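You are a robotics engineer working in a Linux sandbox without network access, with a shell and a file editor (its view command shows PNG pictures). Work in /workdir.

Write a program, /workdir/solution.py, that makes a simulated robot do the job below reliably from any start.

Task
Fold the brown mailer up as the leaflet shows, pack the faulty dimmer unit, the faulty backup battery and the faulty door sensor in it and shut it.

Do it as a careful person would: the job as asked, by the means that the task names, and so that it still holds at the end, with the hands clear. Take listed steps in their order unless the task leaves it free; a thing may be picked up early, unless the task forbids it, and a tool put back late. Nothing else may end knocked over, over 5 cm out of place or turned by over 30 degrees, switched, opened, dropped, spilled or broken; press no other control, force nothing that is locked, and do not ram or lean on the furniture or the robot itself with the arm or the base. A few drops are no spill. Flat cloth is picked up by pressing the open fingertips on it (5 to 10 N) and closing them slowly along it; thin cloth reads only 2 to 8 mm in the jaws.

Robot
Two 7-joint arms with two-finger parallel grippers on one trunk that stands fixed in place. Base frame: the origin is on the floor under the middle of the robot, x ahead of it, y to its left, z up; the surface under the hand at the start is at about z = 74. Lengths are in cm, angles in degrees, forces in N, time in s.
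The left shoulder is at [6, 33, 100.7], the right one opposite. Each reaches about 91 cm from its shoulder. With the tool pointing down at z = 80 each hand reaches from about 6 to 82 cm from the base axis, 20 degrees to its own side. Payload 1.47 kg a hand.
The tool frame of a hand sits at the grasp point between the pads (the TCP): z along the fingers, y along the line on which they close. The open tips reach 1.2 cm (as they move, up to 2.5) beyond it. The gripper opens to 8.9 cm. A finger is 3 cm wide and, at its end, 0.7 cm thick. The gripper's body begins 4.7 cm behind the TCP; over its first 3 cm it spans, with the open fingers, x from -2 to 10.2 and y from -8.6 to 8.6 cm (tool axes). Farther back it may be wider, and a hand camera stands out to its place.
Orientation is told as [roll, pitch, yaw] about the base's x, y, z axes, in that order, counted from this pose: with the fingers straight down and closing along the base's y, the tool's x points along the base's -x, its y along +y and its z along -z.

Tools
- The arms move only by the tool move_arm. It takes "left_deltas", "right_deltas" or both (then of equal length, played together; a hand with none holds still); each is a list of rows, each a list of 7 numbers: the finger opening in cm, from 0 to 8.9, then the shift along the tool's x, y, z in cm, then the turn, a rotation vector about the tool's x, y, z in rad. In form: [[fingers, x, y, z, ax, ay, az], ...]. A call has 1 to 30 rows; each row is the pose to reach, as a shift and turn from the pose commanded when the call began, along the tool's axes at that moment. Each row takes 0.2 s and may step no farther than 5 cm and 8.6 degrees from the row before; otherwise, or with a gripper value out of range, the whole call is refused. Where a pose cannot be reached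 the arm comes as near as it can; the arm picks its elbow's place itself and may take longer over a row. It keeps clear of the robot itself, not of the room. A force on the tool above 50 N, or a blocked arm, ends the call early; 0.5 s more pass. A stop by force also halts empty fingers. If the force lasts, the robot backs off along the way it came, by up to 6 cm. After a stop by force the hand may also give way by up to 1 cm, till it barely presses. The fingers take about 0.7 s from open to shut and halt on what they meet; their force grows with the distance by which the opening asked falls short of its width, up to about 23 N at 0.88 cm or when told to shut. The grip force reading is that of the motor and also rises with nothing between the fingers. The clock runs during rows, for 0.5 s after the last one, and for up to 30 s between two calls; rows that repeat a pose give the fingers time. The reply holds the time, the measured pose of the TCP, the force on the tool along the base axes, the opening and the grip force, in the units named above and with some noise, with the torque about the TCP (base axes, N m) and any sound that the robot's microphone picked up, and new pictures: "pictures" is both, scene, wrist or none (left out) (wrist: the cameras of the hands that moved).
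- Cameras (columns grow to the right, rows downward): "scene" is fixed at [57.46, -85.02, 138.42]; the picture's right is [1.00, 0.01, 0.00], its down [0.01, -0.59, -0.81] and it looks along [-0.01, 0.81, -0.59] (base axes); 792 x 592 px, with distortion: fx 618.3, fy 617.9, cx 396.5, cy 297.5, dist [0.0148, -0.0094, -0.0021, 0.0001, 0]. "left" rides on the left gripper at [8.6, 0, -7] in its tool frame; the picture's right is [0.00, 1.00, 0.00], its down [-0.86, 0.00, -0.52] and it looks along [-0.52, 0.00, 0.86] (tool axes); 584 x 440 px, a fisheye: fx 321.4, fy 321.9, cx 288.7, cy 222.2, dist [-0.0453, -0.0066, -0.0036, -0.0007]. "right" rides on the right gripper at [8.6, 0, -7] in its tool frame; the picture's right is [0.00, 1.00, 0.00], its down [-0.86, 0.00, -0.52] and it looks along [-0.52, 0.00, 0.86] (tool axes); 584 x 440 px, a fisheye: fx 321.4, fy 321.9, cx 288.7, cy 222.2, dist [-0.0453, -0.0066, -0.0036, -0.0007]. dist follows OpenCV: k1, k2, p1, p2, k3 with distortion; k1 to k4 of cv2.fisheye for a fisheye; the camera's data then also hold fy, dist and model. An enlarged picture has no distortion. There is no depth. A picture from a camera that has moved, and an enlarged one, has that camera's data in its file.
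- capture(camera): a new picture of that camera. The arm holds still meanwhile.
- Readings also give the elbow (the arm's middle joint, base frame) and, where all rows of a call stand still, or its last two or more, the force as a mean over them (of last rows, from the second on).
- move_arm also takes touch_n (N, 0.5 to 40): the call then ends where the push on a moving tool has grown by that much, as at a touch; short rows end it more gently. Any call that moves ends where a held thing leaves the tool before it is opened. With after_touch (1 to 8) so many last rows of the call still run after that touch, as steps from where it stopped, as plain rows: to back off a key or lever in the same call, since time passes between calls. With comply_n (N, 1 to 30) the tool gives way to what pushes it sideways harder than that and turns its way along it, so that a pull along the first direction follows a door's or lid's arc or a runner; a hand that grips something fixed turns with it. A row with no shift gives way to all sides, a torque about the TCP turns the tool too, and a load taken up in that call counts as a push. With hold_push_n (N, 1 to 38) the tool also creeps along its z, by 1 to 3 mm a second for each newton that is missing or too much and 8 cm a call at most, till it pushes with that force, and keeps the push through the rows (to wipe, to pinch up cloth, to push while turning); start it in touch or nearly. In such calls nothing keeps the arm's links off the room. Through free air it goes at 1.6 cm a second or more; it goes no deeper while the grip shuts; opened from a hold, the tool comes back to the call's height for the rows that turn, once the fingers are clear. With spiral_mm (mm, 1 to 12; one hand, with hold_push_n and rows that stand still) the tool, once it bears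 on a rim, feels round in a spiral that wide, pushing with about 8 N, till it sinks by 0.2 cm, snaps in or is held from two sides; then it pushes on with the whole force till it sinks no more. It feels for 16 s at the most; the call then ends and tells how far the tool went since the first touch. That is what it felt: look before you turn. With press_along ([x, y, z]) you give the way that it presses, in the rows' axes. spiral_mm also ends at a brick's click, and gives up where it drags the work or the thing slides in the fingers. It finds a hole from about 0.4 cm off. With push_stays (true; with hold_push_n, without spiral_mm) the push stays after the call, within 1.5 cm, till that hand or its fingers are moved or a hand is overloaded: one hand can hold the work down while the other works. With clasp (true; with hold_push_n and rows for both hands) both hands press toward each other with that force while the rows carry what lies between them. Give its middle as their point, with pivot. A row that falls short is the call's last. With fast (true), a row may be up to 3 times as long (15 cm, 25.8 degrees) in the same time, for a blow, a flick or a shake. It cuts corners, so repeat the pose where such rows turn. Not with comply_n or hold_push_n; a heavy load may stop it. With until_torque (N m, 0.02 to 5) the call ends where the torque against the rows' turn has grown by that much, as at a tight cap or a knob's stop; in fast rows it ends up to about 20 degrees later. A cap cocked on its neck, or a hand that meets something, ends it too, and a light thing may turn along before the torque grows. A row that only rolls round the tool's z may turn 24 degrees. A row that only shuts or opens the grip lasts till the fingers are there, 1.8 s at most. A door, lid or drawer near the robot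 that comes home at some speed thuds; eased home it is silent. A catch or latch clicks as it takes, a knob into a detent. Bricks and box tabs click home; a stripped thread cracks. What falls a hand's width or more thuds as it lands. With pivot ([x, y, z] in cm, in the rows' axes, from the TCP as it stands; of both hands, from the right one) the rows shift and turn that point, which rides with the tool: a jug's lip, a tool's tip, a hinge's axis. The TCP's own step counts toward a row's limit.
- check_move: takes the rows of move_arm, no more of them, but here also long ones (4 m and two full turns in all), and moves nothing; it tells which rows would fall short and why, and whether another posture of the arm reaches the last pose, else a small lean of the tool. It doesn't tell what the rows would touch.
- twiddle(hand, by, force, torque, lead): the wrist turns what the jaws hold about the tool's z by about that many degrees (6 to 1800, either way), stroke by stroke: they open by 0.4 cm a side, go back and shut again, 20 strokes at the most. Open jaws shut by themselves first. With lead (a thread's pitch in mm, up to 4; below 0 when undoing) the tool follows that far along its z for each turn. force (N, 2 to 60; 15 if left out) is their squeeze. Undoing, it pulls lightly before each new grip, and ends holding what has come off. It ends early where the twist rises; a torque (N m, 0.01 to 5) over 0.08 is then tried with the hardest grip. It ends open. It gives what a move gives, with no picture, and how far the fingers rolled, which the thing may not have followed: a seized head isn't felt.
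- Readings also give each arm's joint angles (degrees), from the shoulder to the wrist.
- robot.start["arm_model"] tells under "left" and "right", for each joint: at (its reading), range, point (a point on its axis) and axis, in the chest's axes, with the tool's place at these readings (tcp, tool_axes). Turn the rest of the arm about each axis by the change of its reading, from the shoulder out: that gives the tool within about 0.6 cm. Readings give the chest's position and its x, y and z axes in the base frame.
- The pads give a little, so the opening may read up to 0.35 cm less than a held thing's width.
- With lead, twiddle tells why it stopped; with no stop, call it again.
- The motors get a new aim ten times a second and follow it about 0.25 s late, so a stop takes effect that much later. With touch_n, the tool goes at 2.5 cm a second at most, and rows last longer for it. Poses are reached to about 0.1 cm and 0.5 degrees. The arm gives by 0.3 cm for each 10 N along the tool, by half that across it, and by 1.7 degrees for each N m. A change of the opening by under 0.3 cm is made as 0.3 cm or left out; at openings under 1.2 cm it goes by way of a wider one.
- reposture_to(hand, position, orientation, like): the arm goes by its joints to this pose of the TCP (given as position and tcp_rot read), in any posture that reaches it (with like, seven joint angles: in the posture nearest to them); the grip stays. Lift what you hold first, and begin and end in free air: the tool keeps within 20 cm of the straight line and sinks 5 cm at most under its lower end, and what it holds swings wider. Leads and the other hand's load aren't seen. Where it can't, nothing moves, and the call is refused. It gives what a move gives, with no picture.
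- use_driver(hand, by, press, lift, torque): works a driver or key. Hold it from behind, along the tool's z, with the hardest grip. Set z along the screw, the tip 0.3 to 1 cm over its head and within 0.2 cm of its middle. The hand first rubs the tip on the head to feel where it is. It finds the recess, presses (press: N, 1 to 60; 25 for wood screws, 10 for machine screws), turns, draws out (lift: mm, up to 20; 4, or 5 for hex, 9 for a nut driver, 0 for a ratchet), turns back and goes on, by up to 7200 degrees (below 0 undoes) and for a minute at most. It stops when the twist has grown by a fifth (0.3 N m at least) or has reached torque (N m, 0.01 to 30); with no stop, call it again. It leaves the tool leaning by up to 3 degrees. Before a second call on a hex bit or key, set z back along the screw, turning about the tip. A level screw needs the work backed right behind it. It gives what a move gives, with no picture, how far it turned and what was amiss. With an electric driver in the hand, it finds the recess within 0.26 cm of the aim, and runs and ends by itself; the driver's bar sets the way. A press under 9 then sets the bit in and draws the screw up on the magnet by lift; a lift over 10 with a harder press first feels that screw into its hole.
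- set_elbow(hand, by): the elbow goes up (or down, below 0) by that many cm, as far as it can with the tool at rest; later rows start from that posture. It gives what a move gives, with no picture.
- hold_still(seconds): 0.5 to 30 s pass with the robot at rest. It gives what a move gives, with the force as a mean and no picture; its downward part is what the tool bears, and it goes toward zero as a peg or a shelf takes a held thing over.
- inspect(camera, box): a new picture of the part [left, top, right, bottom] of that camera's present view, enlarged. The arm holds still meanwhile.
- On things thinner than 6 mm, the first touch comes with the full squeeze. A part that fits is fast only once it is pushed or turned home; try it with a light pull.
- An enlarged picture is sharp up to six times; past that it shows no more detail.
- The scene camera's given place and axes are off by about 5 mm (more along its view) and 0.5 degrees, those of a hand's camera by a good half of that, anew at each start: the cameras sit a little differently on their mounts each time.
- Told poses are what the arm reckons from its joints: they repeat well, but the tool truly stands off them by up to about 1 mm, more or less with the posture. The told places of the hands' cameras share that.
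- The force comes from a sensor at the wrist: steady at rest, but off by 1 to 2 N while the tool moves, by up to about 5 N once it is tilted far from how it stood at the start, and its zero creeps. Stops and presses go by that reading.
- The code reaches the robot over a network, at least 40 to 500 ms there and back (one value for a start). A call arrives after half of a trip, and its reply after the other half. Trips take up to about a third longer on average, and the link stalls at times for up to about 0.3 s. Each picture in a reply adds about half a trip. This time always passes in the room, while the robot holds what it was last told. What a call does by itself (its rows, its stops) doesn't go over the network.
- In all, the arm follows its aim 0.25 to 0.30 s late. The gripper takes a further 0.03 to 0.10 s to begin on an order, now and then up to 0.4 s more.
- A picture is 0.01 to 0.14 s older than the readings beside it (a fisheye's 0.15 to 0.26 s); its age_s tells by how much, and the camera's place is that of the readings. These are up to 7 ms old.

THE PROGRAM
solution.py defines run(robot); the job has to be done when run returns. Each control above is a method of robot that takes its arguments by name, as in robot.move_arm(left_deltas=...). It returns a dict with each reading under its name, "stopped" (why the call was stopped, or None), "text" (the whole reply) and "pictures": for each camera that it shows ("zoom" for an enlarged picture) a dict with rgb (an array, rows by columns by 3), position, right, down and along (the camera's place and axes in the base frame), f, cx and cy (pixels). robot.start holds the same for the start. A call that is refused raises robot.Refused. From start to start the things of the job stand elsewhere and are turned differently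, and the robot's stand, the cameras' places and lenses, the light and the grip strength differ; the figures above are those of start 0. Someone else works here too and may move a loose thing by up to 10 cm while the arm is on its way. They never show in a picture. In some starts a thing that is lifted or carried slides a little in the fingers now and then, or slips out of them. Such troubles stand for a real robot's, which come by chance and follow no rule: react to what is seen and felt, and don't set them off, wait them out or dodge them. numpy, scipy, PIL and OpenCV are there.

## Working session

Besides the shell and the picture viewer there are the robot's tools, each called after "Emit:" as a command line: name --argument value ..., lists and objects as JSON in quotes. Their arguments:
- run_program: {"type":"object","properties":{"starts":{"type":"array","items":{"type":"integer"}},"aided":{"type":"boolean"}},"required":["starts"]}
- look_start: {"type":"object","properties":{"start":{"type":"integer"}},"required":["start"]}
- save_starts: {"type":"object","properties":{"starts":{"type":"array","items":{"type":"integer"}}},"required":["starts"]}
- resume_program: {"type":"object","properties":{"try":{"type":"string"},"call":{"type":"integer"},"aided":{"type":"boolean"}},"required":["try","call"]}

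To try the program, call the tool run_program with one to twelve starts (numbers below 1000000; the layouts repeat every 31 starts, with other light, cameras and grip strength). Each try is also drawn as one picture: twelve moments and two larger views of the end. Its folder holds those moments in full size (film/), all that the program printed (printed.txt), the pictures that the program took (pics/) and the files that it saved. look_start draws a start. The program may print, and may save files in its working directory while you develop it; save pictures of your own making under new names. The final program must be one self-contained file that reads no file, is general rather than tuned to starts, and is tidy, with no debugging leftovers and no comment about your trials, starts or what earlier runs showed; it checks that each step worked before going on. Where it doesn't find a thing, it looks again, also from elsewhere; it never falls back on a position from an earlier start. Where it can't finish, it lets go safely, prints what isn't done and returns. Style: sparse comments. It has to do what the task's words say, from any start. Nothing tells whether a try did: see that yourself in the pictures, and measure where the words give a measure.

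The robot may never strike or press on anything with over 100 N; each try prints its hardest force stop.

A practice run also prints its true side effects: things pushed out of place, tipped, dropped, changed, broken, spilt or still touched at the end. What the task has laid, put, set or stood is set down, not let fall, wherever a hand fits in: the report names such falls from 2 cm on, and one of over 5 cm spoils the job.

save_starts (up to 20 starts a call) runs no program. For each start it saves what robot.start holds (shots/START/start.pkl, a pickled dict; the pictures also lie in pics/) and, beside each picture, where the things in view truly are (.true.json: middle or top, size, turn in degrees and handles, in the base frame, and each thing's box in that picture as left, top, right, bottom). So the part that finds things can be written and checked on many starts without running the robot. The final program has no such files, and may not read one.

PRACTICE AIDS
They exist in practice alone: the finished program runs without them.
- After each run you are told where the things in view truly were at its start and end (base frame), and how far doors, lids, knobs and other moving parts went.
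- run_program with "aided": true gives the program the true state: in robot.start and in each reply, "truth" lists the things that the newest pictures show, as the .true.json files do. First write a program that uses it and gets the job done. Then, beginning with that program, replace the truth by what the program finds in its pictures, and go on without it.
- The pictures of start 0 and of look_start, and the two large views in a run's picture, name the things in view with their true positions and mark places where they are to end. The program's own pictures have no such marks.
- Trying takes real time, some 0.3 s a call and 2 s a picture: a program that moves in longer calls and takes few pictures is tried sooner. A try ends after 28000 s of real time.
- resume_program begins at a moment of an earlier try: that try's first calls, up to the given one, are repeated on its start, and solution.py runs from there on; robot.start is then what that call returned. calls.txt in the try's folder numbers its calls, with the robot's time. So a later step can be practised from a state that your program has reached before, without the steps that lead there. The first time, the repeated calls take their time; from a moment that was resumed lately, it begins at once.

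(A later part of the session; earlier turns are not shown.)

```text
truly, at the start (base frame, cm): brown mailer middle [49.4, -9.7, 74.1], turned -100.0 degrees; faulty dimmer unit middle [51.0, 23.3, 74.9], turned 93.0 degrees; brown mailer inside top [49.8, -9.8, 74.3], turned -100.0 degrees; faulty backup battery middle [70.7, 13.6, 74.8], turned -121.0 degrees; faulty door sensor middle [47.9, -39.6, 74.8], turned 31.0 degrees; brown mailer right front ear middle [38.7, -18.9, 74.1], turned to -0.0 degrees (shut 90.0, open 0.0); brown mailer right outer wall middle [47.2, -22.0, 74.1], turned to -0.0 degrees (shut 90.0, open 0.0); brown mailer right wall top middle [46.5, -25.9, 74.1], turned to 0.0 degrees (shut 90.0, open 0.0); brown mailer left front ear middle [42.5, 2.6, 74.1], turned to -0.0 degrees (shut 90.0, open 0.0); brown mailer right inner wall middle [45.8, -29.8, 74.1], turned to 0.0 degrees (shut 90.0, open 0.0); brown mailer front wall middle [40.5, -8.1, 74.1], turned to -0.0 degrees (shut 90.0, open 0.0); brown mailer right back ear middle [56.2, -22.0, 74.1], turned to 0.0 degrees (shut 90.0, open 0.0); brown mailer left wall top middle [52.3, 6.5, 74.1], turned to 0.0 degrees (shut 90.0, open 0.0); brown mailer left outer wall middle [51.6, 2.6, 74.1], turned to -0.0 degrees (shut 90.0, open 0.0); brown mailer left inner wall middle [52.9, 10.4, 74.1], turned to 0.0 degrees (shut 90.0, open 0.0); brown mailer back wall middle [58.3, -11.3, 74.1], turned to -0.0 degrees (shut 90.0, open 0.0)
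truly, at the end (base frame, cm): brown mailer left wall top middle [53.2, -5.4, 81.5], turned to 82.2 degrees (shut 90.0, open 0.0); brown mailer right wall top middle [53.1, -22.4, 81.5], turned to 83.2 degrees (shut 90.0, open 0.0); brown mailer left outer wall middle [53.2, -5.1, 77.8], turned to 89.7 degrees (shut 90.0, open 0.0); brown mailer right outer wall middle [53.1, -22.8, 77.8], turned to 89.7 degrees (shut 90.0, open 0.0); brown mailer left inner wall middle [53.2, -5.8, 78.0], turned to 97.2 degrees (shut 90.0, open 0.0); brown mailer right inner wall middle [53.1, -22.1, 77.9], turned to 96.2 degrees (shut 90.0, open 0.0); brown mailer lid middle [53.2, -13.9, 81.2], turned to 91.5 degrees (shut 90.0, open 0.0); brown mailer front wall middle [47.7, -13.9, 77.8], turned to 89.3 degrees (shut 90.0, open 0.0)
truly, parts that move: brown mailer right front ear turns from 90 (shut) to 0 (open) degrees: -0 at the start, -0 to 164.9 on the way, 89.5 at the end; brown mailer right outer wall turns from 90 (shut) to 0 (open) degrees: -0 at the start, -2.2 to 90.4 on the way, 89.7 at the end; brown mailer right wall top turns from 90 (shut) to 0 (open) degrees: 0 at the start, 0 to 98.2 on the way, 83.2 at the end; brown mailer left front ear turns from 90 (shut) to 0 (open) degrees: -0 at the start, -0 to 161.3 on the way, 89.5 at the end; brown mailer right inner wall turns from 90 (shut) to 0 (open) degrees: 0 at the start, 0 to 99.4 on the way, 96.2 at the end; brown mailer front wall turns from 90 (shut) to 0 (open) degrees: -0 at the start, -3.9 to 90.1 on the way, 89.3 at the end; brown mailer right back ear turns from 90 (shut) to 0 (open) degrees: 0 at the start, -75.9 to 159.1 on the way, 89.5 at the end; brown mailer left wall top turns from 90 (shut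) to 0 (open) degrees: 0 at the start, -1 to 98.4 on the way, 82.2 at the end

start 10: the program ran to its end; ended at 801 s after 465 calls; force stops 0; side effects: none; picture: runs/052_start10/film.png
truly, at the start (base frame, cm): brown mailer middle [51.3, 2.5, 74.1], turned -71.0 degrees; faulty dimmer unit middle [68.7, 24.4, 74.9], turned -41.0 degrees; brown mailer inside top [51.7, 2.7, 74.3], turned -71.0 degrees; faulty backup battery middle [70.4, 38.9, 74.8], turned -57.0 degrees; faulty door sensor middle [57.5, -39.3, 74.8], turned 136.0 degrees; brown mailer right front ear middle [46.4, -10.7, 74.1], turned to -0.0 degrees (shut 90.0, open 0.0); brown mailer right outer wall middle [55.4, -9.3, 74.1], turned to -0.0 degrees (shut 90.0, open 0.0); brown mailer front wall middle [42.8, -0.4, 74.1], turned to -0.0 degrees (shut 90.0, open 0.0); brown mailer right wall top middle [56.7, -13.1, 74.1], turned to 0.0 degrees (shut 90.0, open 0.0); brown mailer left inner wall middle [44.7, 21.8, 74.1], turned to 0.0 degrees (shut 90.0, open 0.0); brown mailer left wall top middle [46.0, 18.1, 74.1], turned to 0.0 degrees (shut 90.0, open 0.0); brown mailer right inner wall middle [57.9, -16.8, 74.1], turned to 0.0 degrees (shut 90.0, open 0.0); brown mailer left outer wall middle [47.2, 14.4, 74.1], turned to -0.0 degrees (shut 90.0, open 0.0); brown mailer left front ear middle [39.3, 9.9, 74.1], turned to -0.0 degrees (shut 90.0, open 0.0); brown mailer right back ear middle [63.3, -4.9, 74.1], turned to 0.0 degrees (shut 90.0, open 0.0); brown mailer left back ear middle [56.2, 15.7, 74.1], turned to 0.0 degrees (shut 90.0, open 0.0)
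truly, at the end (base frame, cm): brown mailer left wall top middle [53.0, -5.4, 81.5], turned to 80.9 degrees (shut 90.0, open 0.0); brown mailer right wall top middle [53.0, -22.4, 81.5], turned to 81.5 degrees (shut 90.0, open 0.0); brown mailer left outer wall middle [53.0, -5.0, 77.8], turned to 89.7 degrees (shut 90.0, open 0.0); brown mailer right outer wall middle [53.0, -22.7, 77.8], turned to 89.7 degrees (shut 90.0, open 0.0); brown mailer left inner wall middle [53.0, -5.7, 78.0], turned to 98.5 degrees (shut 90.0, open 0.0); brown mailer right inner wall middle [53.0, -22.0, 78.0], turned to 97.8 degrees (shut 90.0, open 0.0); brown mailer right lid wing middle [53.2, -21.4, 78.5], turned to 94.4 degrees (shut 90.0, open 0.0); brown mailer lid middle [53.0, -13.9, 81.2], turned to 91.5 degrees (shut 90.0, open 0.0); brown mailer front wall middle [47.6, -13.9, 77.8], turned to 89.3 degrees (shut 90.0, open 0.0); brown mailer back wall middle [58.3, -13.9, 77.8], turned to 91.0 degrees (shut 90.0, open 0.0)
truly, parts that move: brown mailer right front ear turns from 90 (shut) to 0 (open) degrees: -0 at the start, -0 to 161.6 on the way, 89.5 at the end; brown mailer right outer wall turns from 90 (shut) to 0 (open) degrees: -0 at the start, -0.9 to 90.3 on the way, 89.7 at the end; brown mailer front wall turns from 90 (shut) to 0 (open) degrees: -0 at the start, -3.6 to 89.9 on the way, 89.3 at the end; brown mailer right wall top turns from 90 (shut) to 0 (open) degrees: 0 at the start, -0.3 to 98.1 on the way, 81.5 at the end; brown mailer left inner wall turns from 90 (shut) to 0 (open) degrees: 0 at the start, 0 to 109.4 on the way, 98.5 at the end; brown mailer left wall top turns from 90 (shut) to 0 (open) degrees: 0 at the start, -1 to 98.2 on the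 way, 80.9 at the end; brown mailer right inner wall turns from 90 (shut) to 0 (open) degrees: 0 at the start, -0.3 to 109.7 on the way, 97.8 at the end; brown mailer left outer wall turns from 90 (shut) to 0 (open) degrees: -0 at the start, -0.3 to 90.3 on the way, 89.7 at the end

start 11: the program ran to its end; ended at 890 s after 489 calls; force stops 0; side effects: none; picture: runs/052_start11/film.png
truly, at the start (base frame, cm): brown mailer middle [58.0, -4.6, 74.1], turned -116.0 degrees; faulty dimmer unit middle [54.5, 37.5, 74.9], turned -101.0 degrees; brown mailer inside top [58.4, -4.8, 74.3], turned -116.0 degrees; faulty backup battery middle [66.4, 30.8, 74.8], turned -149.0 degrees; faulty door sensor middle [71.8, -36.4, 74.8], turned -78.0 degrees; brown mailer right front ear middle [45.3, -10.6, 74.1], turned to -0.0 degrees (shut 90.0, open 0.0); brown mailer right outer wall middle [52.6, -15.9, 74.1], turned to -0.0 degrees (shut 90.0, open 0.0); brown mailer right wall top middle [50.9, -19.5, 74.1], turned to 0.0 degrees (shut 90.0, open 0.0); brown mailer right inner wall middle [49.2, -23.0, 74.1], turned to 0.0 degrees (shut 90.0, open 0.0); brown mailer front wall middle [49.9, -0.7, 74.1], turned to -0.0 degrees (shut 90.0, open 0.0); brown mailer right back ear middle [61.3, -18.3, 74.1], turned to 0.0 degrees (shut 90.0, open 0.0); brown mailer left front ear middle [54.7, 9.0, 74.1], turned to -0.0 degrees (shut 90.0, open 0.0); brown mailer back wall middle [66.2, -8.6, 74.1], turned to -0.0 degrees (shut 90.0, open 0.0); brown mailer right lid wing middle [69.6, -21.8, 74.1], turned to 0.0 degrees (shut 90.0, open 0.0); brown mailer left inner wall middle [66.9, 13.8, 74.1], turned to 0.0 degrees (shut 90.0, open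 0.0); brown mailer left wall top middle [65.2, 10.2, 74.1], turned to 0.0 degrees (shut 90.0, open 0.0)
truly, at the end (base frame, cm): brown mailer middle [52.9, -14.0, 74.1], turned -91.0 degrees; brown mailer right wall top middle [52.8, -22.5, 81.5], turned to 82.2 degrees (shut 90.0, open 0.0); brown mailer left wall top middle [53.0, -5.5, 81.5], turned to 81.5 degrees (shut 90.0, open 0.0); brown mailer right outer wall middle [52.8, -22.9, 77.8], turned to 89.7 degrees (shut 90.0, open 0.0); brown mailer left outer wall middle [53.0, -5.2, 77.8], turned to 89.7 degrees (shut 90.0, open 0.0); brown mailer right inner wall middle [52.8, -22.1, 78.0], turned to 97.2 degrees (shut 90.0, open 0.0); brown mailer left inner wall middle [53.0, -5.9, 78.0], turned to 97.9 degrees (shut 90.0, open 0.0); brown mailer lid middle [53.0, -14.0, 81.2], turned to 91.5 degrees (shut 90.0, open 0.0); brown mailer front wall middle [47.5, -13.9, 77.8], turned to 89.3 degrees (shut 90.0, open 0.0)
truly, parts that move: brown mailer right front ear turns from 90 (shut) to 0 (open) degrees: -0 at the start, -0 to 156.2 on the way, 89.5 at the end; brown mailer right outer wall turns from 90 (shut) to 0 (open) degrees: -0 at the start, -0.2 to 90.3 on the way, 89.7 at the end; brown mailer right wall top turns from 90 (shut) to 0 (open) degrees: 0 at the start, 0 to 98.1 on the way, 82.2 at the end; brown mailer right inner wall turns from 90 (shut) to 0 (open) degrees: 0 at the start, 0 to 100.7 on the way, 97.2 at the end; brown mailer front wall turns from 90 (shut) to 0 (open) degrees: -0 at the start, -3.5 to 89.8 on the way, 89.3 at the end; brown mailer right back ear turns from 90 (shut) to 0 (open) degrees: 0 at the start, -75.3 to 154.2 on the way, 89.5 at the end; brown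 mailer left front ear turns from 90 (shut) to 0 (open) degrees: -0 at the start, -0 to 159.4 on the way, 89.5 at the end; brown mailer back wall turns from 90 (shut) to 0 (open) degrees: -0 at the start, -0.9 to 161.6 on the way, 90.1 at the end

start 22: the program ran to its end; ended at 808 s after 464 calls; force stops 0; side effects: none; picture: runs/052_start22/film.png
truly, at the start (base frame, cm): brown mailer middle [58.4, -7.6, 74.1], turned -110.0 degrees; faulty dimmer unit middle [50.2, 17.5, 74.9], turned -164.0 degrees; brown mailer inside top [58.7, -7.7, 74.3], turned -110.0 degrees; faulty backup battery middle [54.2, 32.0, 74.8], turned -120.0 degrees; faulty door sensor middle [66.2, -36.8, 74.8], turned -38.0 degrees; brown mailer right front ear middle [46.3, -14.8, 74.1], turned to -0.0 degrees (shut 90.0, open 0.0); brown mailer right outer wall middle [54.1, -19.3, 74.1], turned to -0.0 degrees (shut 90.0, open 0.0); brown mailer right wall top middle [52.7, -23.1, 74.1], turned to 0.0 degrees (shut 90.0, open 0.0); brown mailer front wall middle [49.9, -4.5, 74.1], turned to -0.0 degrees (shut 90.0, open 0.0); brown mailer right inner wall middle [51.4, -26.7, 74.1], turned to 0.0 degrees (shut 90.0, open 0.0); brown mailer right back ear middle [63.0, -20.8, 74.1], turned to 0.0 degrees (shut 90.0, open 0.0); brown mailer left front ear middle [53.7, 5.7, 74.1], turned to -0.0 degrees (shut 90.0, open 0.0); brown mailer back wall middle [66.9, -10.7, 74.1], turned to -0.0 degrees (shut 90.0, open 0.0); brown mailer left outer wall middle [62.6, 4.2, 74.1], turned to -0.0 degrees (shut 90.0, open 0.0); brown mailer left inner wall middle [65.3, 11.6, 74.1], turned to 0.0 degrees (shut 90.0, open 0.0); brown mailer right lid wing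 middle [71.6, -23.5, 74.1], turned to 0.0 degrees (shut 90.0, open 0.0)
truly, at the end (base frame, cm): brown mailer left wall top middle [53.0, -5.4, 81.5], turned to 81.5 degrees (shut 90.0, open 0.0); brown mailer right wall top middle [53.0, -22.4, 81.5], turned to 81.4 degrees (shut 90.0, open 0.0); brown mailer left outer wall middle [53.0, -5.0, 77.8], turned to 89.7 degrees (shut 90.0, open 0.0); brown mailer right outer wall middle [53.0, -22.7, 77.8], turned to 89.7 degrees (shut 90.0, open 0.0); brown mailer left inner wall middle [53.0, -5.7, 78.0], turned to 97.8 degrees (shut 90.0, open 0.0); brown mailer right inner wall middle [53.0, -22.0, 78.0], turned to 98.0 degrees (shut 90.0, open 0.0); brown mailer right lid wing middle [53.2, -21.4, 78.5], turned to 92.9 degrees (shut 90.0, open 0.0); brown mailer lid middle [53.0, -13.9, 81.2], turned to 91.5 degrees (shut 90.0, open 0.0); brown mailer front wall middle [47.6, -13.9, 77.8], turned to 89.3 degrees (shut 90.0, open 0.0); brown mailer back wall middle [58.3, -13.9, 77.8], turned to 91.0 degrees (shut 90.0, open 0.0)
truly, parts that move: brown mailer right front ear turns from 90 (shut) to 0 (open) degrees: -0 at the start, -0 to 166.8 on the way, 89.5 at the end; brown mailer right outer wall turns from 90 (shut) to 0 (open) degrees: -0 at the start, -2.2 to 90.3 on the way, 89.7 at the end; brown mailer right wall top turns from 90 (shut) to 0 (open) degrees: 0 at the start, -0.1 to 98.1 on the way, 81.4 at the end; brown mailer front wall turns from 90 (shut) to 0 (open) degrees: -0 at the start, -4.2 to 90 on the way, 89.3 at the end; brown mailer right inner wall turns from 90 (shut) to 0 (open) degrees: 0 at the start, -0.2 to 109 on the way, 98 at the end; brown mailer right back ear turns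 from 90 (shut) to 0 (open) degrees: 0 at the start, -76.2 to 154.8 on the way, 89.5 at the end; brown mailer left front ear turns from 90 (shut) to 0 (open) degrees: -0 at the start, -0 to 157.8 on the way, 89.5 at the end; brown mailer back wall turns from 90 (shut) to 0 (open) degrees: -0 at the start, -1 to 161.9 on the way, 91 at the end

start 23: the program ran to its end; ended at 949 s after 464 calls; force stops 0; side effects: none; picture: runs/052_start23/film.png
truly, at the start (base frame, cm): brown mailer middle [59.3, 3.2, 74.1], turned -48.0 degrees; faulty dimmer unit middle [61.6, 33.4, 74.9], turned -171.0 degrees; brown mailer inside top [59.6, 3.4, 74.3], turned -48.0 degrees; faulty backup battery middle [74.6, 33.7, 74.8], turned -32.0 degrees; faulty door sensor middle [47.0, -30.1, 74.8], turned 25.0 degrees; brown mailer left inner wall middle [45.7, 18.3, 74.1], turned to 0.0 degrees (shut 90.0, open 0.0); brown mailer left wall top middle [48.3, 15.4, 74.1], turned to 0.0 degrees (shut 90.0, open 0.0); brown mailer left back ear middle [58.6, 17.2, 74.1], turned to 0.0 degrees (shut 90.0, open 0.0); brown mailer left outer wall middle [51.0, 12.4, 74.1], turned to -0.0 degrees (shut 90.0, open 0.0); brown mailer left lid wing middle [65.6, 22.9, 74.1], turned to 0.0 degrees (shut 90.0, open 0.0); brown mailer front wall middle [52.6, -2.9, 74.1], turned to 0.0 degrees (shut 90.0, open 0.0); brown mailer right front ear middle [60.0, -10.9, 74.1], turned to -0.0 degrees (shut 90.0, open 0.0); brown mailer left front ear middle [45.4, 5.3, 74.1], turned to -0.0 degrees (shut 90.0, open 0.0); brown mailer back wall middle [66.1, 9.2, 74.1], turned to -0.0 degrees (shut 90.0, open 0.0); brown mailer lid middle [72.6, 15.2, 74.1], turned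 to -0.0 degrees (shut 90.0, open 0.0); brown mailer right outer wall middle [67.7, -6.1, 74.1], turned to -0.0 degrees (shut 90.0, open 0.0)
truly, at the end (base frame, cm): brown mailer left wall top middle [53.0, -5.4, 81.5], turned to 81.9 degrees (shut 90.0, open 0.0); brown mailer right wall top middle [53.0, -22.5, 81.5], turned to 81.7 degrees (shut 90.0, open 0.0); brown mailer left outer wall middle [53.0, -5.1, 77.8], turned to 89.7 degrees (shut 90.0, open 0.0); brown mailer right outer wall middle [53.0, -22.8, 77.8], turned to 89.7 degrees (shut 90.0, open 0.0); brown mailer left inner wall middle [53.0, -5.8, 78.0], turned to 97.5 degrees (shut 90.0, open 0.0); brown mailer right inner wall middle [53.0, -22.1, 78.0], turned to 97.7 degrees (shut 90.0, open 0.0); brown mailer right lid wing middle [53.2, -21.4, 78.5], turned to 94.4 degrees (shut 90.0, open 0.0); brown mailer lid middle [53.0, -13.9, 81.2], turned to 91.5 degrees (shut 90.0, open 0.0); brown mailer front wall middle [47.6, -13.9, 77.8], turned to 89.3 degrees (shut 90.0, open 0.0); brown mailer tuck flap middle [47.9, -13.9, 77.7], turned to 88.2 degrees (shut 90.0, open 0.0); brown mailer back wall middle [58.4, -13.9, 77.8], turned to 91.0 degrees (shut 90.0, open 0.0)
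truly, parts that move: brown mailer left inner wall turns from 90 (shut) to 0 (open) degrees: 0 at the start, 0 to 106.9 on the way, 97.5 at the end; brown mailer left wall top turns from 90 (shut) to 0 (open) degrees: 0 at the start, -1.1 to 99.1 on the way, 81.9 at the end; brown mailer left back ear turns from 90 (shut) to 0 (open) degrees: 0 at the start, -76.3 to 151.7 on the way, 89.5 at the end; brown mailer left outer wall turns from 90 (shut) to 0 (open) degrees: -0 at the start, -0.2 to 90.3 on the way, 89.7 at the end; brown mailer left lid wing turns from 90 (shut) to 0 (open) degrees: 0 at the start, 0 to 161.3 on the way, 94.3 at the end; brown mailer front wall turns from 90 (shut) to 0 (open) degrees: 0 at the start, -3.6 to 89.9 on the way, 89.3 at the end; brown mailer right front ear turns from 90 (shut) to 0 (open) degrees: -0 at the start, -0 to 165.4 on the way, 89.5 at the end; brown mailer left front ear turns from 90 (shut) to 0 (open) degrees: -0 at the start, -0 to 158.3 on the way, 89.5 at the end

start 24: the program ran to its end; ended at 909 s after 476 calls; force stops 0; side effects: none; picture: runs/052_start24/film.png
truly, at the start (base frame, cm): brown mailer middle [57.2, -16.8, 74.1], turned -42.0 degrees; faulty dimmer unit middle [60.4, 36.8, 74.9], turned 94.0 degrees; brown mailer inside top [57.5, -16.5, 74.3], turned -42.0 degrees; faulty backup battery middle [59.5, 19.4, 74.8], turned -93.0 degrees; faulty door sensor middle [49.1, -36.8, 74.8], turned 144.0 degrees; brown mailer left front ear middle [43.1, -16.2, 74.1], turned to -0.0 degrees (shut 90.0, open 0.0); brown mailer front wall middle [51.2, -23.5, 74.1], turned to 0.0 degrees (shut 90.0, open 0.0); brown mailer left outer wall middle [47.8, -8.5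, 74.1], turned to -0.0 degrees (shut 90.0, open 0.0); brown mailer left wall top middle [44.9, -5.8, 74.1], turned to 0.0 degrees (shut 90.0, open 0.0); brown mailer left inner wall middle [41.9, -3.2, 74.1], turned to 0.0 degrees (shut 90.0, open 0.0); brown mailer left back ear middle [55.0, -2.9, 74.1], turned to 0.0 degrees (shut 90.0, open 0.0); brown mailer right front ear middle [59.4, -30.7, 74.1], turned to -0.0 degrees (shut 90.0, open 0.0); brown mailer back wall middle [63.2, -10.0, 74.1], turned to -0.0 degrees (shut 90.0, open 0.0); brown mailer right outer wall middle [66.5, -25.1, 74.1], turned to -0.0 degrees (shut 90.0, open 0.0); brown mailer left lid wing middle [61.3, 3.5, 74.1], turned to 0.0 degrees (shut 90.0, open 0.0); brown mailer right wall top middle [69.5, -27.7, 74.1], turned to 0.0 degrees (shut 90.0, open 0.0)
truly, at the end (base frame, cm): brown mailer right wall top middle [52.9, -22.7, 81.5], turned to 82.5 degrees (shut 90.0, open 0.0); brown mailer left wall top middle [52.9, -5.7, 81.5], turned to 82.9 degrees (shut 90.0, open 0.0); brown mailer right outer wall middle [52.9, -23.0, 77.8], turned to 89.7 degrees (shut 90.0, open 0.0); brown mailer left outer wall middle [52.9, -5.3, 77.8], turned to 89.7 degrees (shut 90.0, open 0.0); brown mailer right inner wall middle [52.9, -22.3, 77.9], turned to 96.9 degrees (shut 90.0, open 0.0); brown mailer left inner wall middle [52.9, -6.0, 77.9], turned to 96.5 degrees (shut 90.0, open 0.0); brown mailer lid middle [52.9, -14.2, 81.2], turned to 91.5 degrees (shut 90.0, open 0.0); brown mailer front wall middle [47.5, -14.2, 77.8], turned to 89.3 degrees (shut 90.0, open 0.0)
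truly, parts that move: brown mailer left front ear turns from 90 (shut) to 0 (open) degrees: -0 at the start, -0 to 157.7 on the way, 89.5 at the end; brown mailer front wall turns from 90 (shut) to 0 (open) degrees: 0 at the start, -3.6 to 90 on the way, 89.3 at the end; brown mailer left outer wall turns from 90 (shut) to 0 (open) degrees: -0 at the start, -0.2 to 90.3 on the way, 89.7 at the end; brown mailer left wall top turns from 90 (shut) to 0 (open) degrees: 0 at the start, -1 to 98.7 on the way, 82.9 at the end; brown mailer left inner wall turns from 90 (shut) to 0 (open) degrees: 0 at the start, 0 to 101.5 on the way, 96.5 at the end; brown mailer left back ear turns from 90 (shut) to 0 (open) degrees: 0 at the start, -76.5 to 152.7 on the way, 89.5 at the end; brown mailer right front ear turns from 90 (shut) to 0 (open) degrees: -0 at the start, -0 to 163.1 on the way, 89.5 at the end; brown mailer back wall turns from 90 (shut) to 0 (open) degrees: -0 at the start, -1 to 162 on the way, 90.2 at the end
```

```bash
cd /workdir; mkdir -p dev/v052; cp dev/{lib,see,dbg,cell,s0,f1,f2,main}.py dev/v052/; for d in runs/052_start*; do echo "== $d"; grep -E "RETRY|#|REFUSED|FAILED" $d/log.txt | grep -v "heard: click, click" | grep -v "row 3 (left hand): the held" | cut -c1-130 | head -8; done; for s in 21 25; do grep -B4 -A2 "slide {.*None$" runs/052_start$s/log.txt | grep -E "look|slide" | cut -c1-120; done
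```

```text
== runs/052_start10
     # 452 move_arm stopped in row 5 (right hand): the held thing left the tool; the commanded pose is now the measured one
== runs/052_start11
RETRY hold_front right it did not hold
== runs/052_start17
== runs/052_start21
== runs/052_start22
== runs/052_start23
== runs/052_start24
== runs/052_start25
== runs/052_start37
== runs/052_start38
== runs/052_start39
     # 57 move_arm stopped in row 5 (left hand): the held thing left the tool; the commanded pose is now the measured one
     # 342 move_arm stopped in row 14 (right hand): the held thing left the tool; the commanded pose is now the measured one
RETRY pack sensor it did not hold
== runs/052_start4
   look[68] 68.6,-3.1,64 err 0.0,-0.2,-0.4 0.88
slide {'left': (7.95, 24.3), 'right': (-13.7, -7.35)} None
   look[83] 63.5,-1.8,65 err -0.0,-0.1,-0.3 0.93
   look[68] 60.6,-2.8,179 err -0.1,-0.1,0.6 0.73
slide {'right': (-7.95, 24.3), 'left': (13.7, -7.35)} None
   look[81] 58.3,2.1,174 err 0.0,-0.0,0.1 0.76
```

View /workdir/runs/052_start38/film.png

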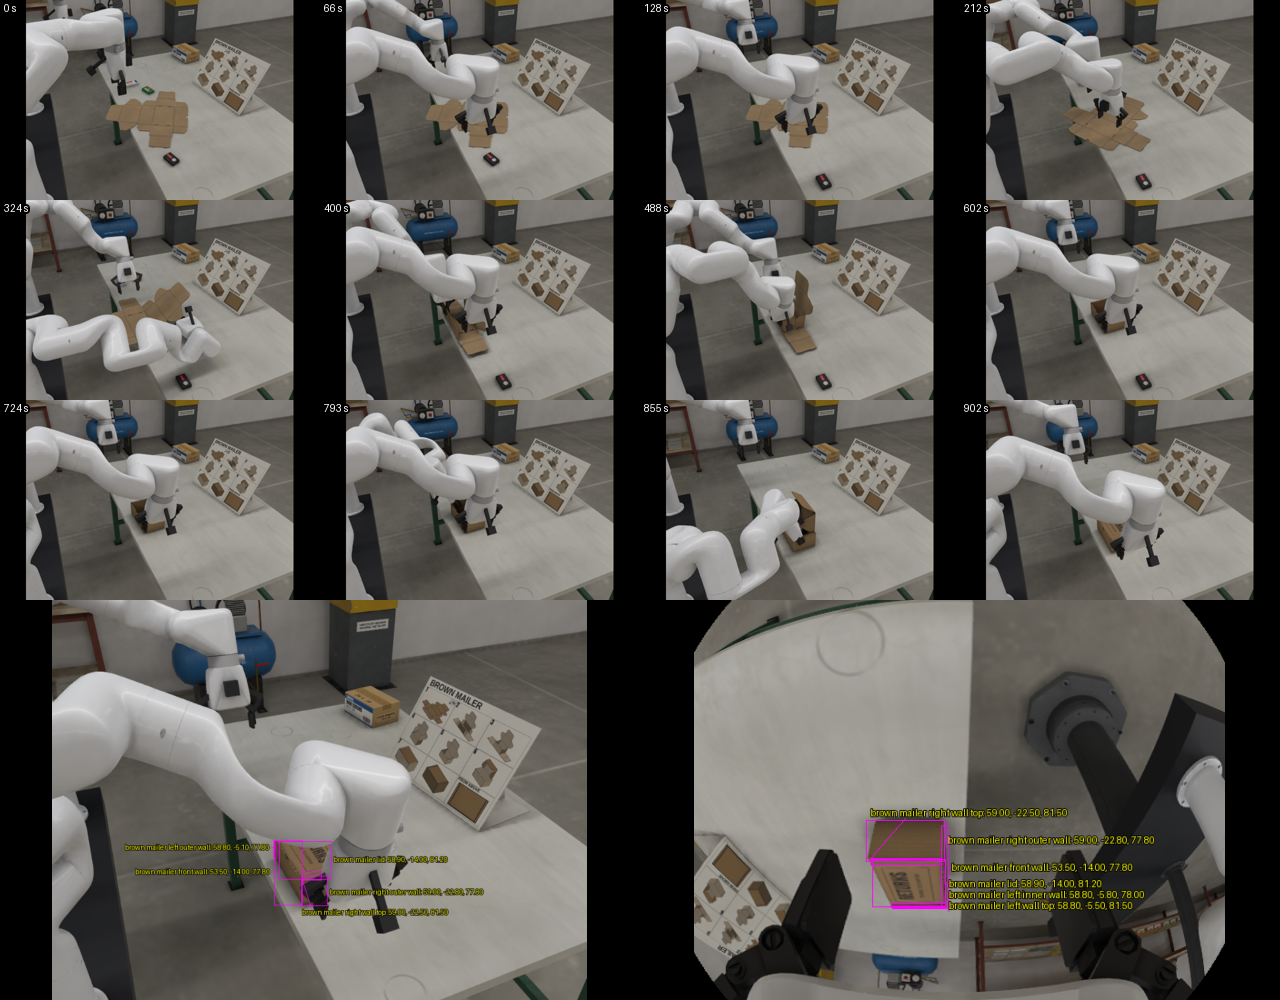

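```bash
cd /workdir; wc -l dev/*.py; cat dev/b.sh; cat dev/lib.py
```

```text
   25 dev/cam.py
  102 dev/cell.py
  143 dev/chk.py
   13 dev/crop.py
  133 dev/dbg.py
    6 dev/ed.py
  323 dev/f1.py
  161 dev/f2.py
  123 dev/geo.py
  231 dev/lib.py
    8 dev/m0.py
   30 dev/main.py
   58 dev/mock.py
   38 dev/model.py
   12 dev/mont.py
   17 dev/orth.py
  199 dev/s0.py
  270 dev/see.py
   63 dev/tools.py
   24 dev/x1.py
 1979 total
#!/bin/bash
cd /workdir; dev/build.sh lib.py see.py dbg.py cell.py s0.py f1.py f2.py ${1:-main.py}; python3 -m pyflakes solution.py 2>/dev/null || python3 -c "import ast;ast.parse(open('solution.py').read())"
import itertools
import re
import warnings

import numpy as np
import cv2
from scipy.spatial.transform import Rotation as Rot

warnings.filterwarnings('ignore', 'Gimbal lock')

TABLE = 74.0
CARD = 0.3
REACH = 71.2
JUT = 7.2
UP = np.array([0.0, 0.0, 1.0])
DOWN = np.diag([-1.0, 1.0, -1.0])
HANDS = ('left', 'right')
CAMERAS = ('scene', *HANDS)
SIDE = {'left': -1, 'right': 1}
OTHER = {'left': 'right', 'right': 'left'}


class Failed(Exception):
    pass


class Blocked(Failed):
    pass


def unit(v):
    v = np.asarray(v, float)
    return v / np.linalg.norm(v)


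def cs(deg):
    return np.cos(np.radians(deg)), np.sin(np.radians(deg))


def rot(axis, deg):
    return Rot.from_rotvec(unit(axis) * np.radians(deg)).as_matrix()


def rpy(r, p, y):
    return Rot.from_euler('xyz', [r, p, y], degrees=True).as_matrix() @ DOWN


def orient(z, x):
    z = unit(z)
    x = unit(np.asarray(x, float) - z * np.dot(x, z))
    return np.column_stack([x, np.cross(z, x), z])


def downward(h, spin):
    """Fingers down; the camera stands toward the robot at spin 0, toward the other hand at 90, outward at 270."""
    return orient(-UP, [-cs(spin)[0], SIDE[h] * cs(spin)[1], 0])


def wrap(deg, period=360):
    return (deg + period / 2) % period - period / 2


class Pose:
    def __init__(self, p, R, w):
        self.p, self.R, self.w = np.array(p, float), np.array(R, float), float(w)

    def moved(self, d):
        return Pose(self.p + d, self.R, self.w)

    def up(self, d):
        return self.moved(UP * d)

    def back(self, d):
        return self.moved(-self.R[:, 2] * d)

    def width(self, w):
        return Pose(self.p, self.R, w)

    def turned(self, about, axis, deg):
        Q = rot(axis, deg)
        return Pose(about + Q @ (self.p - about), Q @ self.R, self.w)


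def from_shoulder(h, point):
    return np.asarray(point) - [6, -33 * SIDE[h], 100.7]


def drawn_in(h, pose):
    """The nearest pose in which the arm is not stretched straight."""
    away = from_shoulder(h, pose.back(24.6).p)
    return pose.moved(-unit(away) * max(0, np.linalg.norm(away) - REACH - 0.6))


def tip_length(w):
    return np.sqrt(5.5 ** 2 - (w / 2 - 0.9) ** 2) - 2.98


def tip_pose(X, R, w=0.0, x=0.0, y=0.0):
    """The pose that puts the point (x, y) of the fingertips' plane at X."""
    return Pose(np.asarray(X, float) - R @ [x, y, tip_length(w)], R, w)


def touching(X, R, n, w=0.0):
    """The pose that puts the fingertips' foremost point along n at X."""
    t = np.clip(8 * R.T @ n, -1, 1)
    return tip_pose(X, R, w, 1.5 * t[0], (w / 2 + 0.68) * t[1])


def blend(a, b, t):
    v = Rot.from_matrix(b.R @ a.R.T).as_rotvec()
    return Pose(a.p + (b.p - a.p) * t, Rot.from_rotvec(v * t).as_matrix() @ a.R, b.w)


class Arms:
    def __init__(self, robot):
        self.robot, self.last, self.clicks, self.middle = robot, robot.start, 0, 0.0
        self.cmd = {h: self.measured(h) for h in HANDS}

    def measured(self, h):
        return Pose(self.last[h + '_position'], rpy(*self.last[h + '_tcp_rot']), min(8.9, self.last[h + '_width']))

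    def force(self, h):
        return np.array(self.last[h + '_force'])

    def go(self, paths, cm=4.0, deg=8.0, carrying=False, again=3, **options):
        """Move through absolute waypoints, given for one hand or for both. Gives the reason of an early stop."""
        paths = {h: [p] if isinstance(p, Pose) else list(p) for h, p in paths.items()}
        rows, at, stop = {h: [] for h in paths}, dict(self.cmd), ''
        for i in range(max(map(len, paths.values()))):
            to = {h: p[min(i, len(p) - 1)] for h, p in paths.items()}
            need = max(max(np.linalg.norm(to[h].p - at[h].p) / cm,
                           np.degrees(Rot.from_matrix(to[h].R @ at[h].R.T).magnitude()) / deg) for h in paths)
            k = max(1, int(np.ceil(need - 0.02)))
            for h in paths:
                rows[h] += [drawn_in(h, blend(at[h], to[h], (j + 1) / k)) for j in range(k)]
            at = to
        while any(rows.values()) and not stop:
            deltas = {}
            for h in paths:
                c = self.cmd[h]
                deltas[h + '_deltas'] = [[float(np.clip(q.w, 0, 8.9)), *(c.R.T @ (q.p - c.p)).tolist(),
                                          *Rot.from_matrix(c.R.T @ q.R).as_rotvec().tolist()] for q in rows[h][:30]]
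            self.last = self.robot.move_arm(**deltas, **options)
            self.clicks += self.last['text'].count('click')
            stop = self.last['stopped'] or ''
            row = re.search(r'row (\d+)', stop)
            done = int(row.group(1)) if row else 30
            for h in paths:
                self.cmd[h], rows[h] = rows[h][:done][-1], rows[h][done - bool(stop):]
                astray = 'out of reach' in self.last['text'] and np.linalg.norm(self.measured(h).p - self.cmd[h].p) > 2.5
                if stop or astray:
                    self.settle(h)
                if astray and not stop:
                    raise Blocked(f'the {h} hand cannot reach its place')
        if 'left the tool' in stop:
            return stop if carrying or not again else self.go(rows, cm, deg, again=again - 1, **options)
        if stop and 'as much as was asked' not in stop:
            raise Blocked(stop)
        return stop

    def wait(self, seconds):
        self.last = self.robot.hold_still(seconds=seconds)

    def settle(self, h):
        self.cmd[h] = self.measured(h).width(self.cmd[h].w)

    def posture(self, h, pose):
        """Go through free air to a pose, with the elbow up and the wrist unwound."""
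        swing = Rot.align_vectors([-UP], [pose.R[:, 2]])[0]
        x = swing.apply(pose.R[:, 0])
        spin = (-SIDE[h] * np.degrees(np.arctan2(-x[1], -x[0])) + 30) % 360 - 30
        turn = np.degrees(np.arctan2(33 + SIDE[h] * pose.p[1], pose.p[0] - 6))
        out = np.clip(60 - turn - spin, 0, 55)
        like = [turn - out, 10 + 0.6 * out, 1.2 * out, 120, -0.7 * out, 55, np.clip(turn + spin - 180, -150, 160)]
        angles = Rot.from_matrix(pose.R @ DOWN).as_euler('xyz', degrees=True)
        for shift in ((0, 0, 0), (0, -6 * SIDE[h], 5), (-8, -10 * SIDE[h], 10), (8, -12 * SIDE[h], 5)):
            try:
                self.last = self.robot.reposture_to(hand=h, position=(pose.p + shift).tolist(), orientation=angles.tolist(),
                                                    like=np.array(like).tolist())
            except self.robot.Refused:
                continue
            self.settle(h)
            return any(shift) and self.go({h: pose})
        raise Failed(f'the {h} arm finds no posture')

    def station(self, h):
        return np.array([52, self.middle - 34 * SIDE[h], TABLE + 25])

    def idle(self, h):
        return np.linalg.norm(self.cmd[h].p - self.station(h)) < 9

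    def gate(self, h, pose):
        """The waypoint between a pose and the hand's station; it keeps the wrist clear of the robot's trunk."""
        x = np.clip(pose.p[0], max(43, 39 + 24.6 * pose.R[0, 2]), 70)
        return Pose([x, self.station(h)[1], max(pose.p[2], TABLE + 12)], pose.R, pose.w)

    def aside(self, h, R=None, w=8.9):
        """Bring a hand to its own side, where it has room to turn; by default its camera then faces the mailer."""
        at = self.cmd[h]
        pose = Pose(self.station(h), rot([1, 0, 0], 15 * SIDE[h]) @ downward(h, 270) if R is None else R, w)
        if np.linalg.norm(at.p - pose.p) > 1 or abs(at.w - w) > 0.2:
            self.go({h: [self.gate(h, at), Pose(pose.p, at.R, w)]}, cm=4.8)
        if np.abs(at.R - pose.R).max() > 0.02:
            self.posture(h, pose)

    def enter(self, h, pose):
        self.aside(h, pose.R, pose.w)
        self.go({h: [self.gate(h, pose), pose]}, cm=4.8)

    def press(self, h, pose, newtons):
        """Bear down with about that force; pose is the touching pose."""
        self.go({h: [pose.up(1.0), pose.up(0.3), pose, pose.up(-0.3), pose.up(-0.3)]}, cm=2.5)
        for _ in range(6):
            missing = newtons - self.force(h)[2]
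            if missing < 2.5:
                return
            self.go({h: [self.cmd[h].up(-min(missing / 30, 0.7))] * 2})
        raise Blocked('nothing bears the hand')


class Frame:
    def __init__(self, x, y, yaw):
        self.o, self.R, self.yaw = np.array([x, y, TABLE]), rot(UP, yaw), yaw
        self.U, self.V = self.R[:, 0], self.R[:, 1]

    def at(self, u, v, z):
        return self.o + self.R @ [u, v, z]

    def hand(self, lean_u, lean_v, camera):
        """Orientation whose wrist leans toward +u and +v by these angles, with the camera toward that side."""
        return self.R @ orient(-unit([np.tan(np.radians(lean_u)), np.tan(np.radians(lean_v)), 1]), camera)
```

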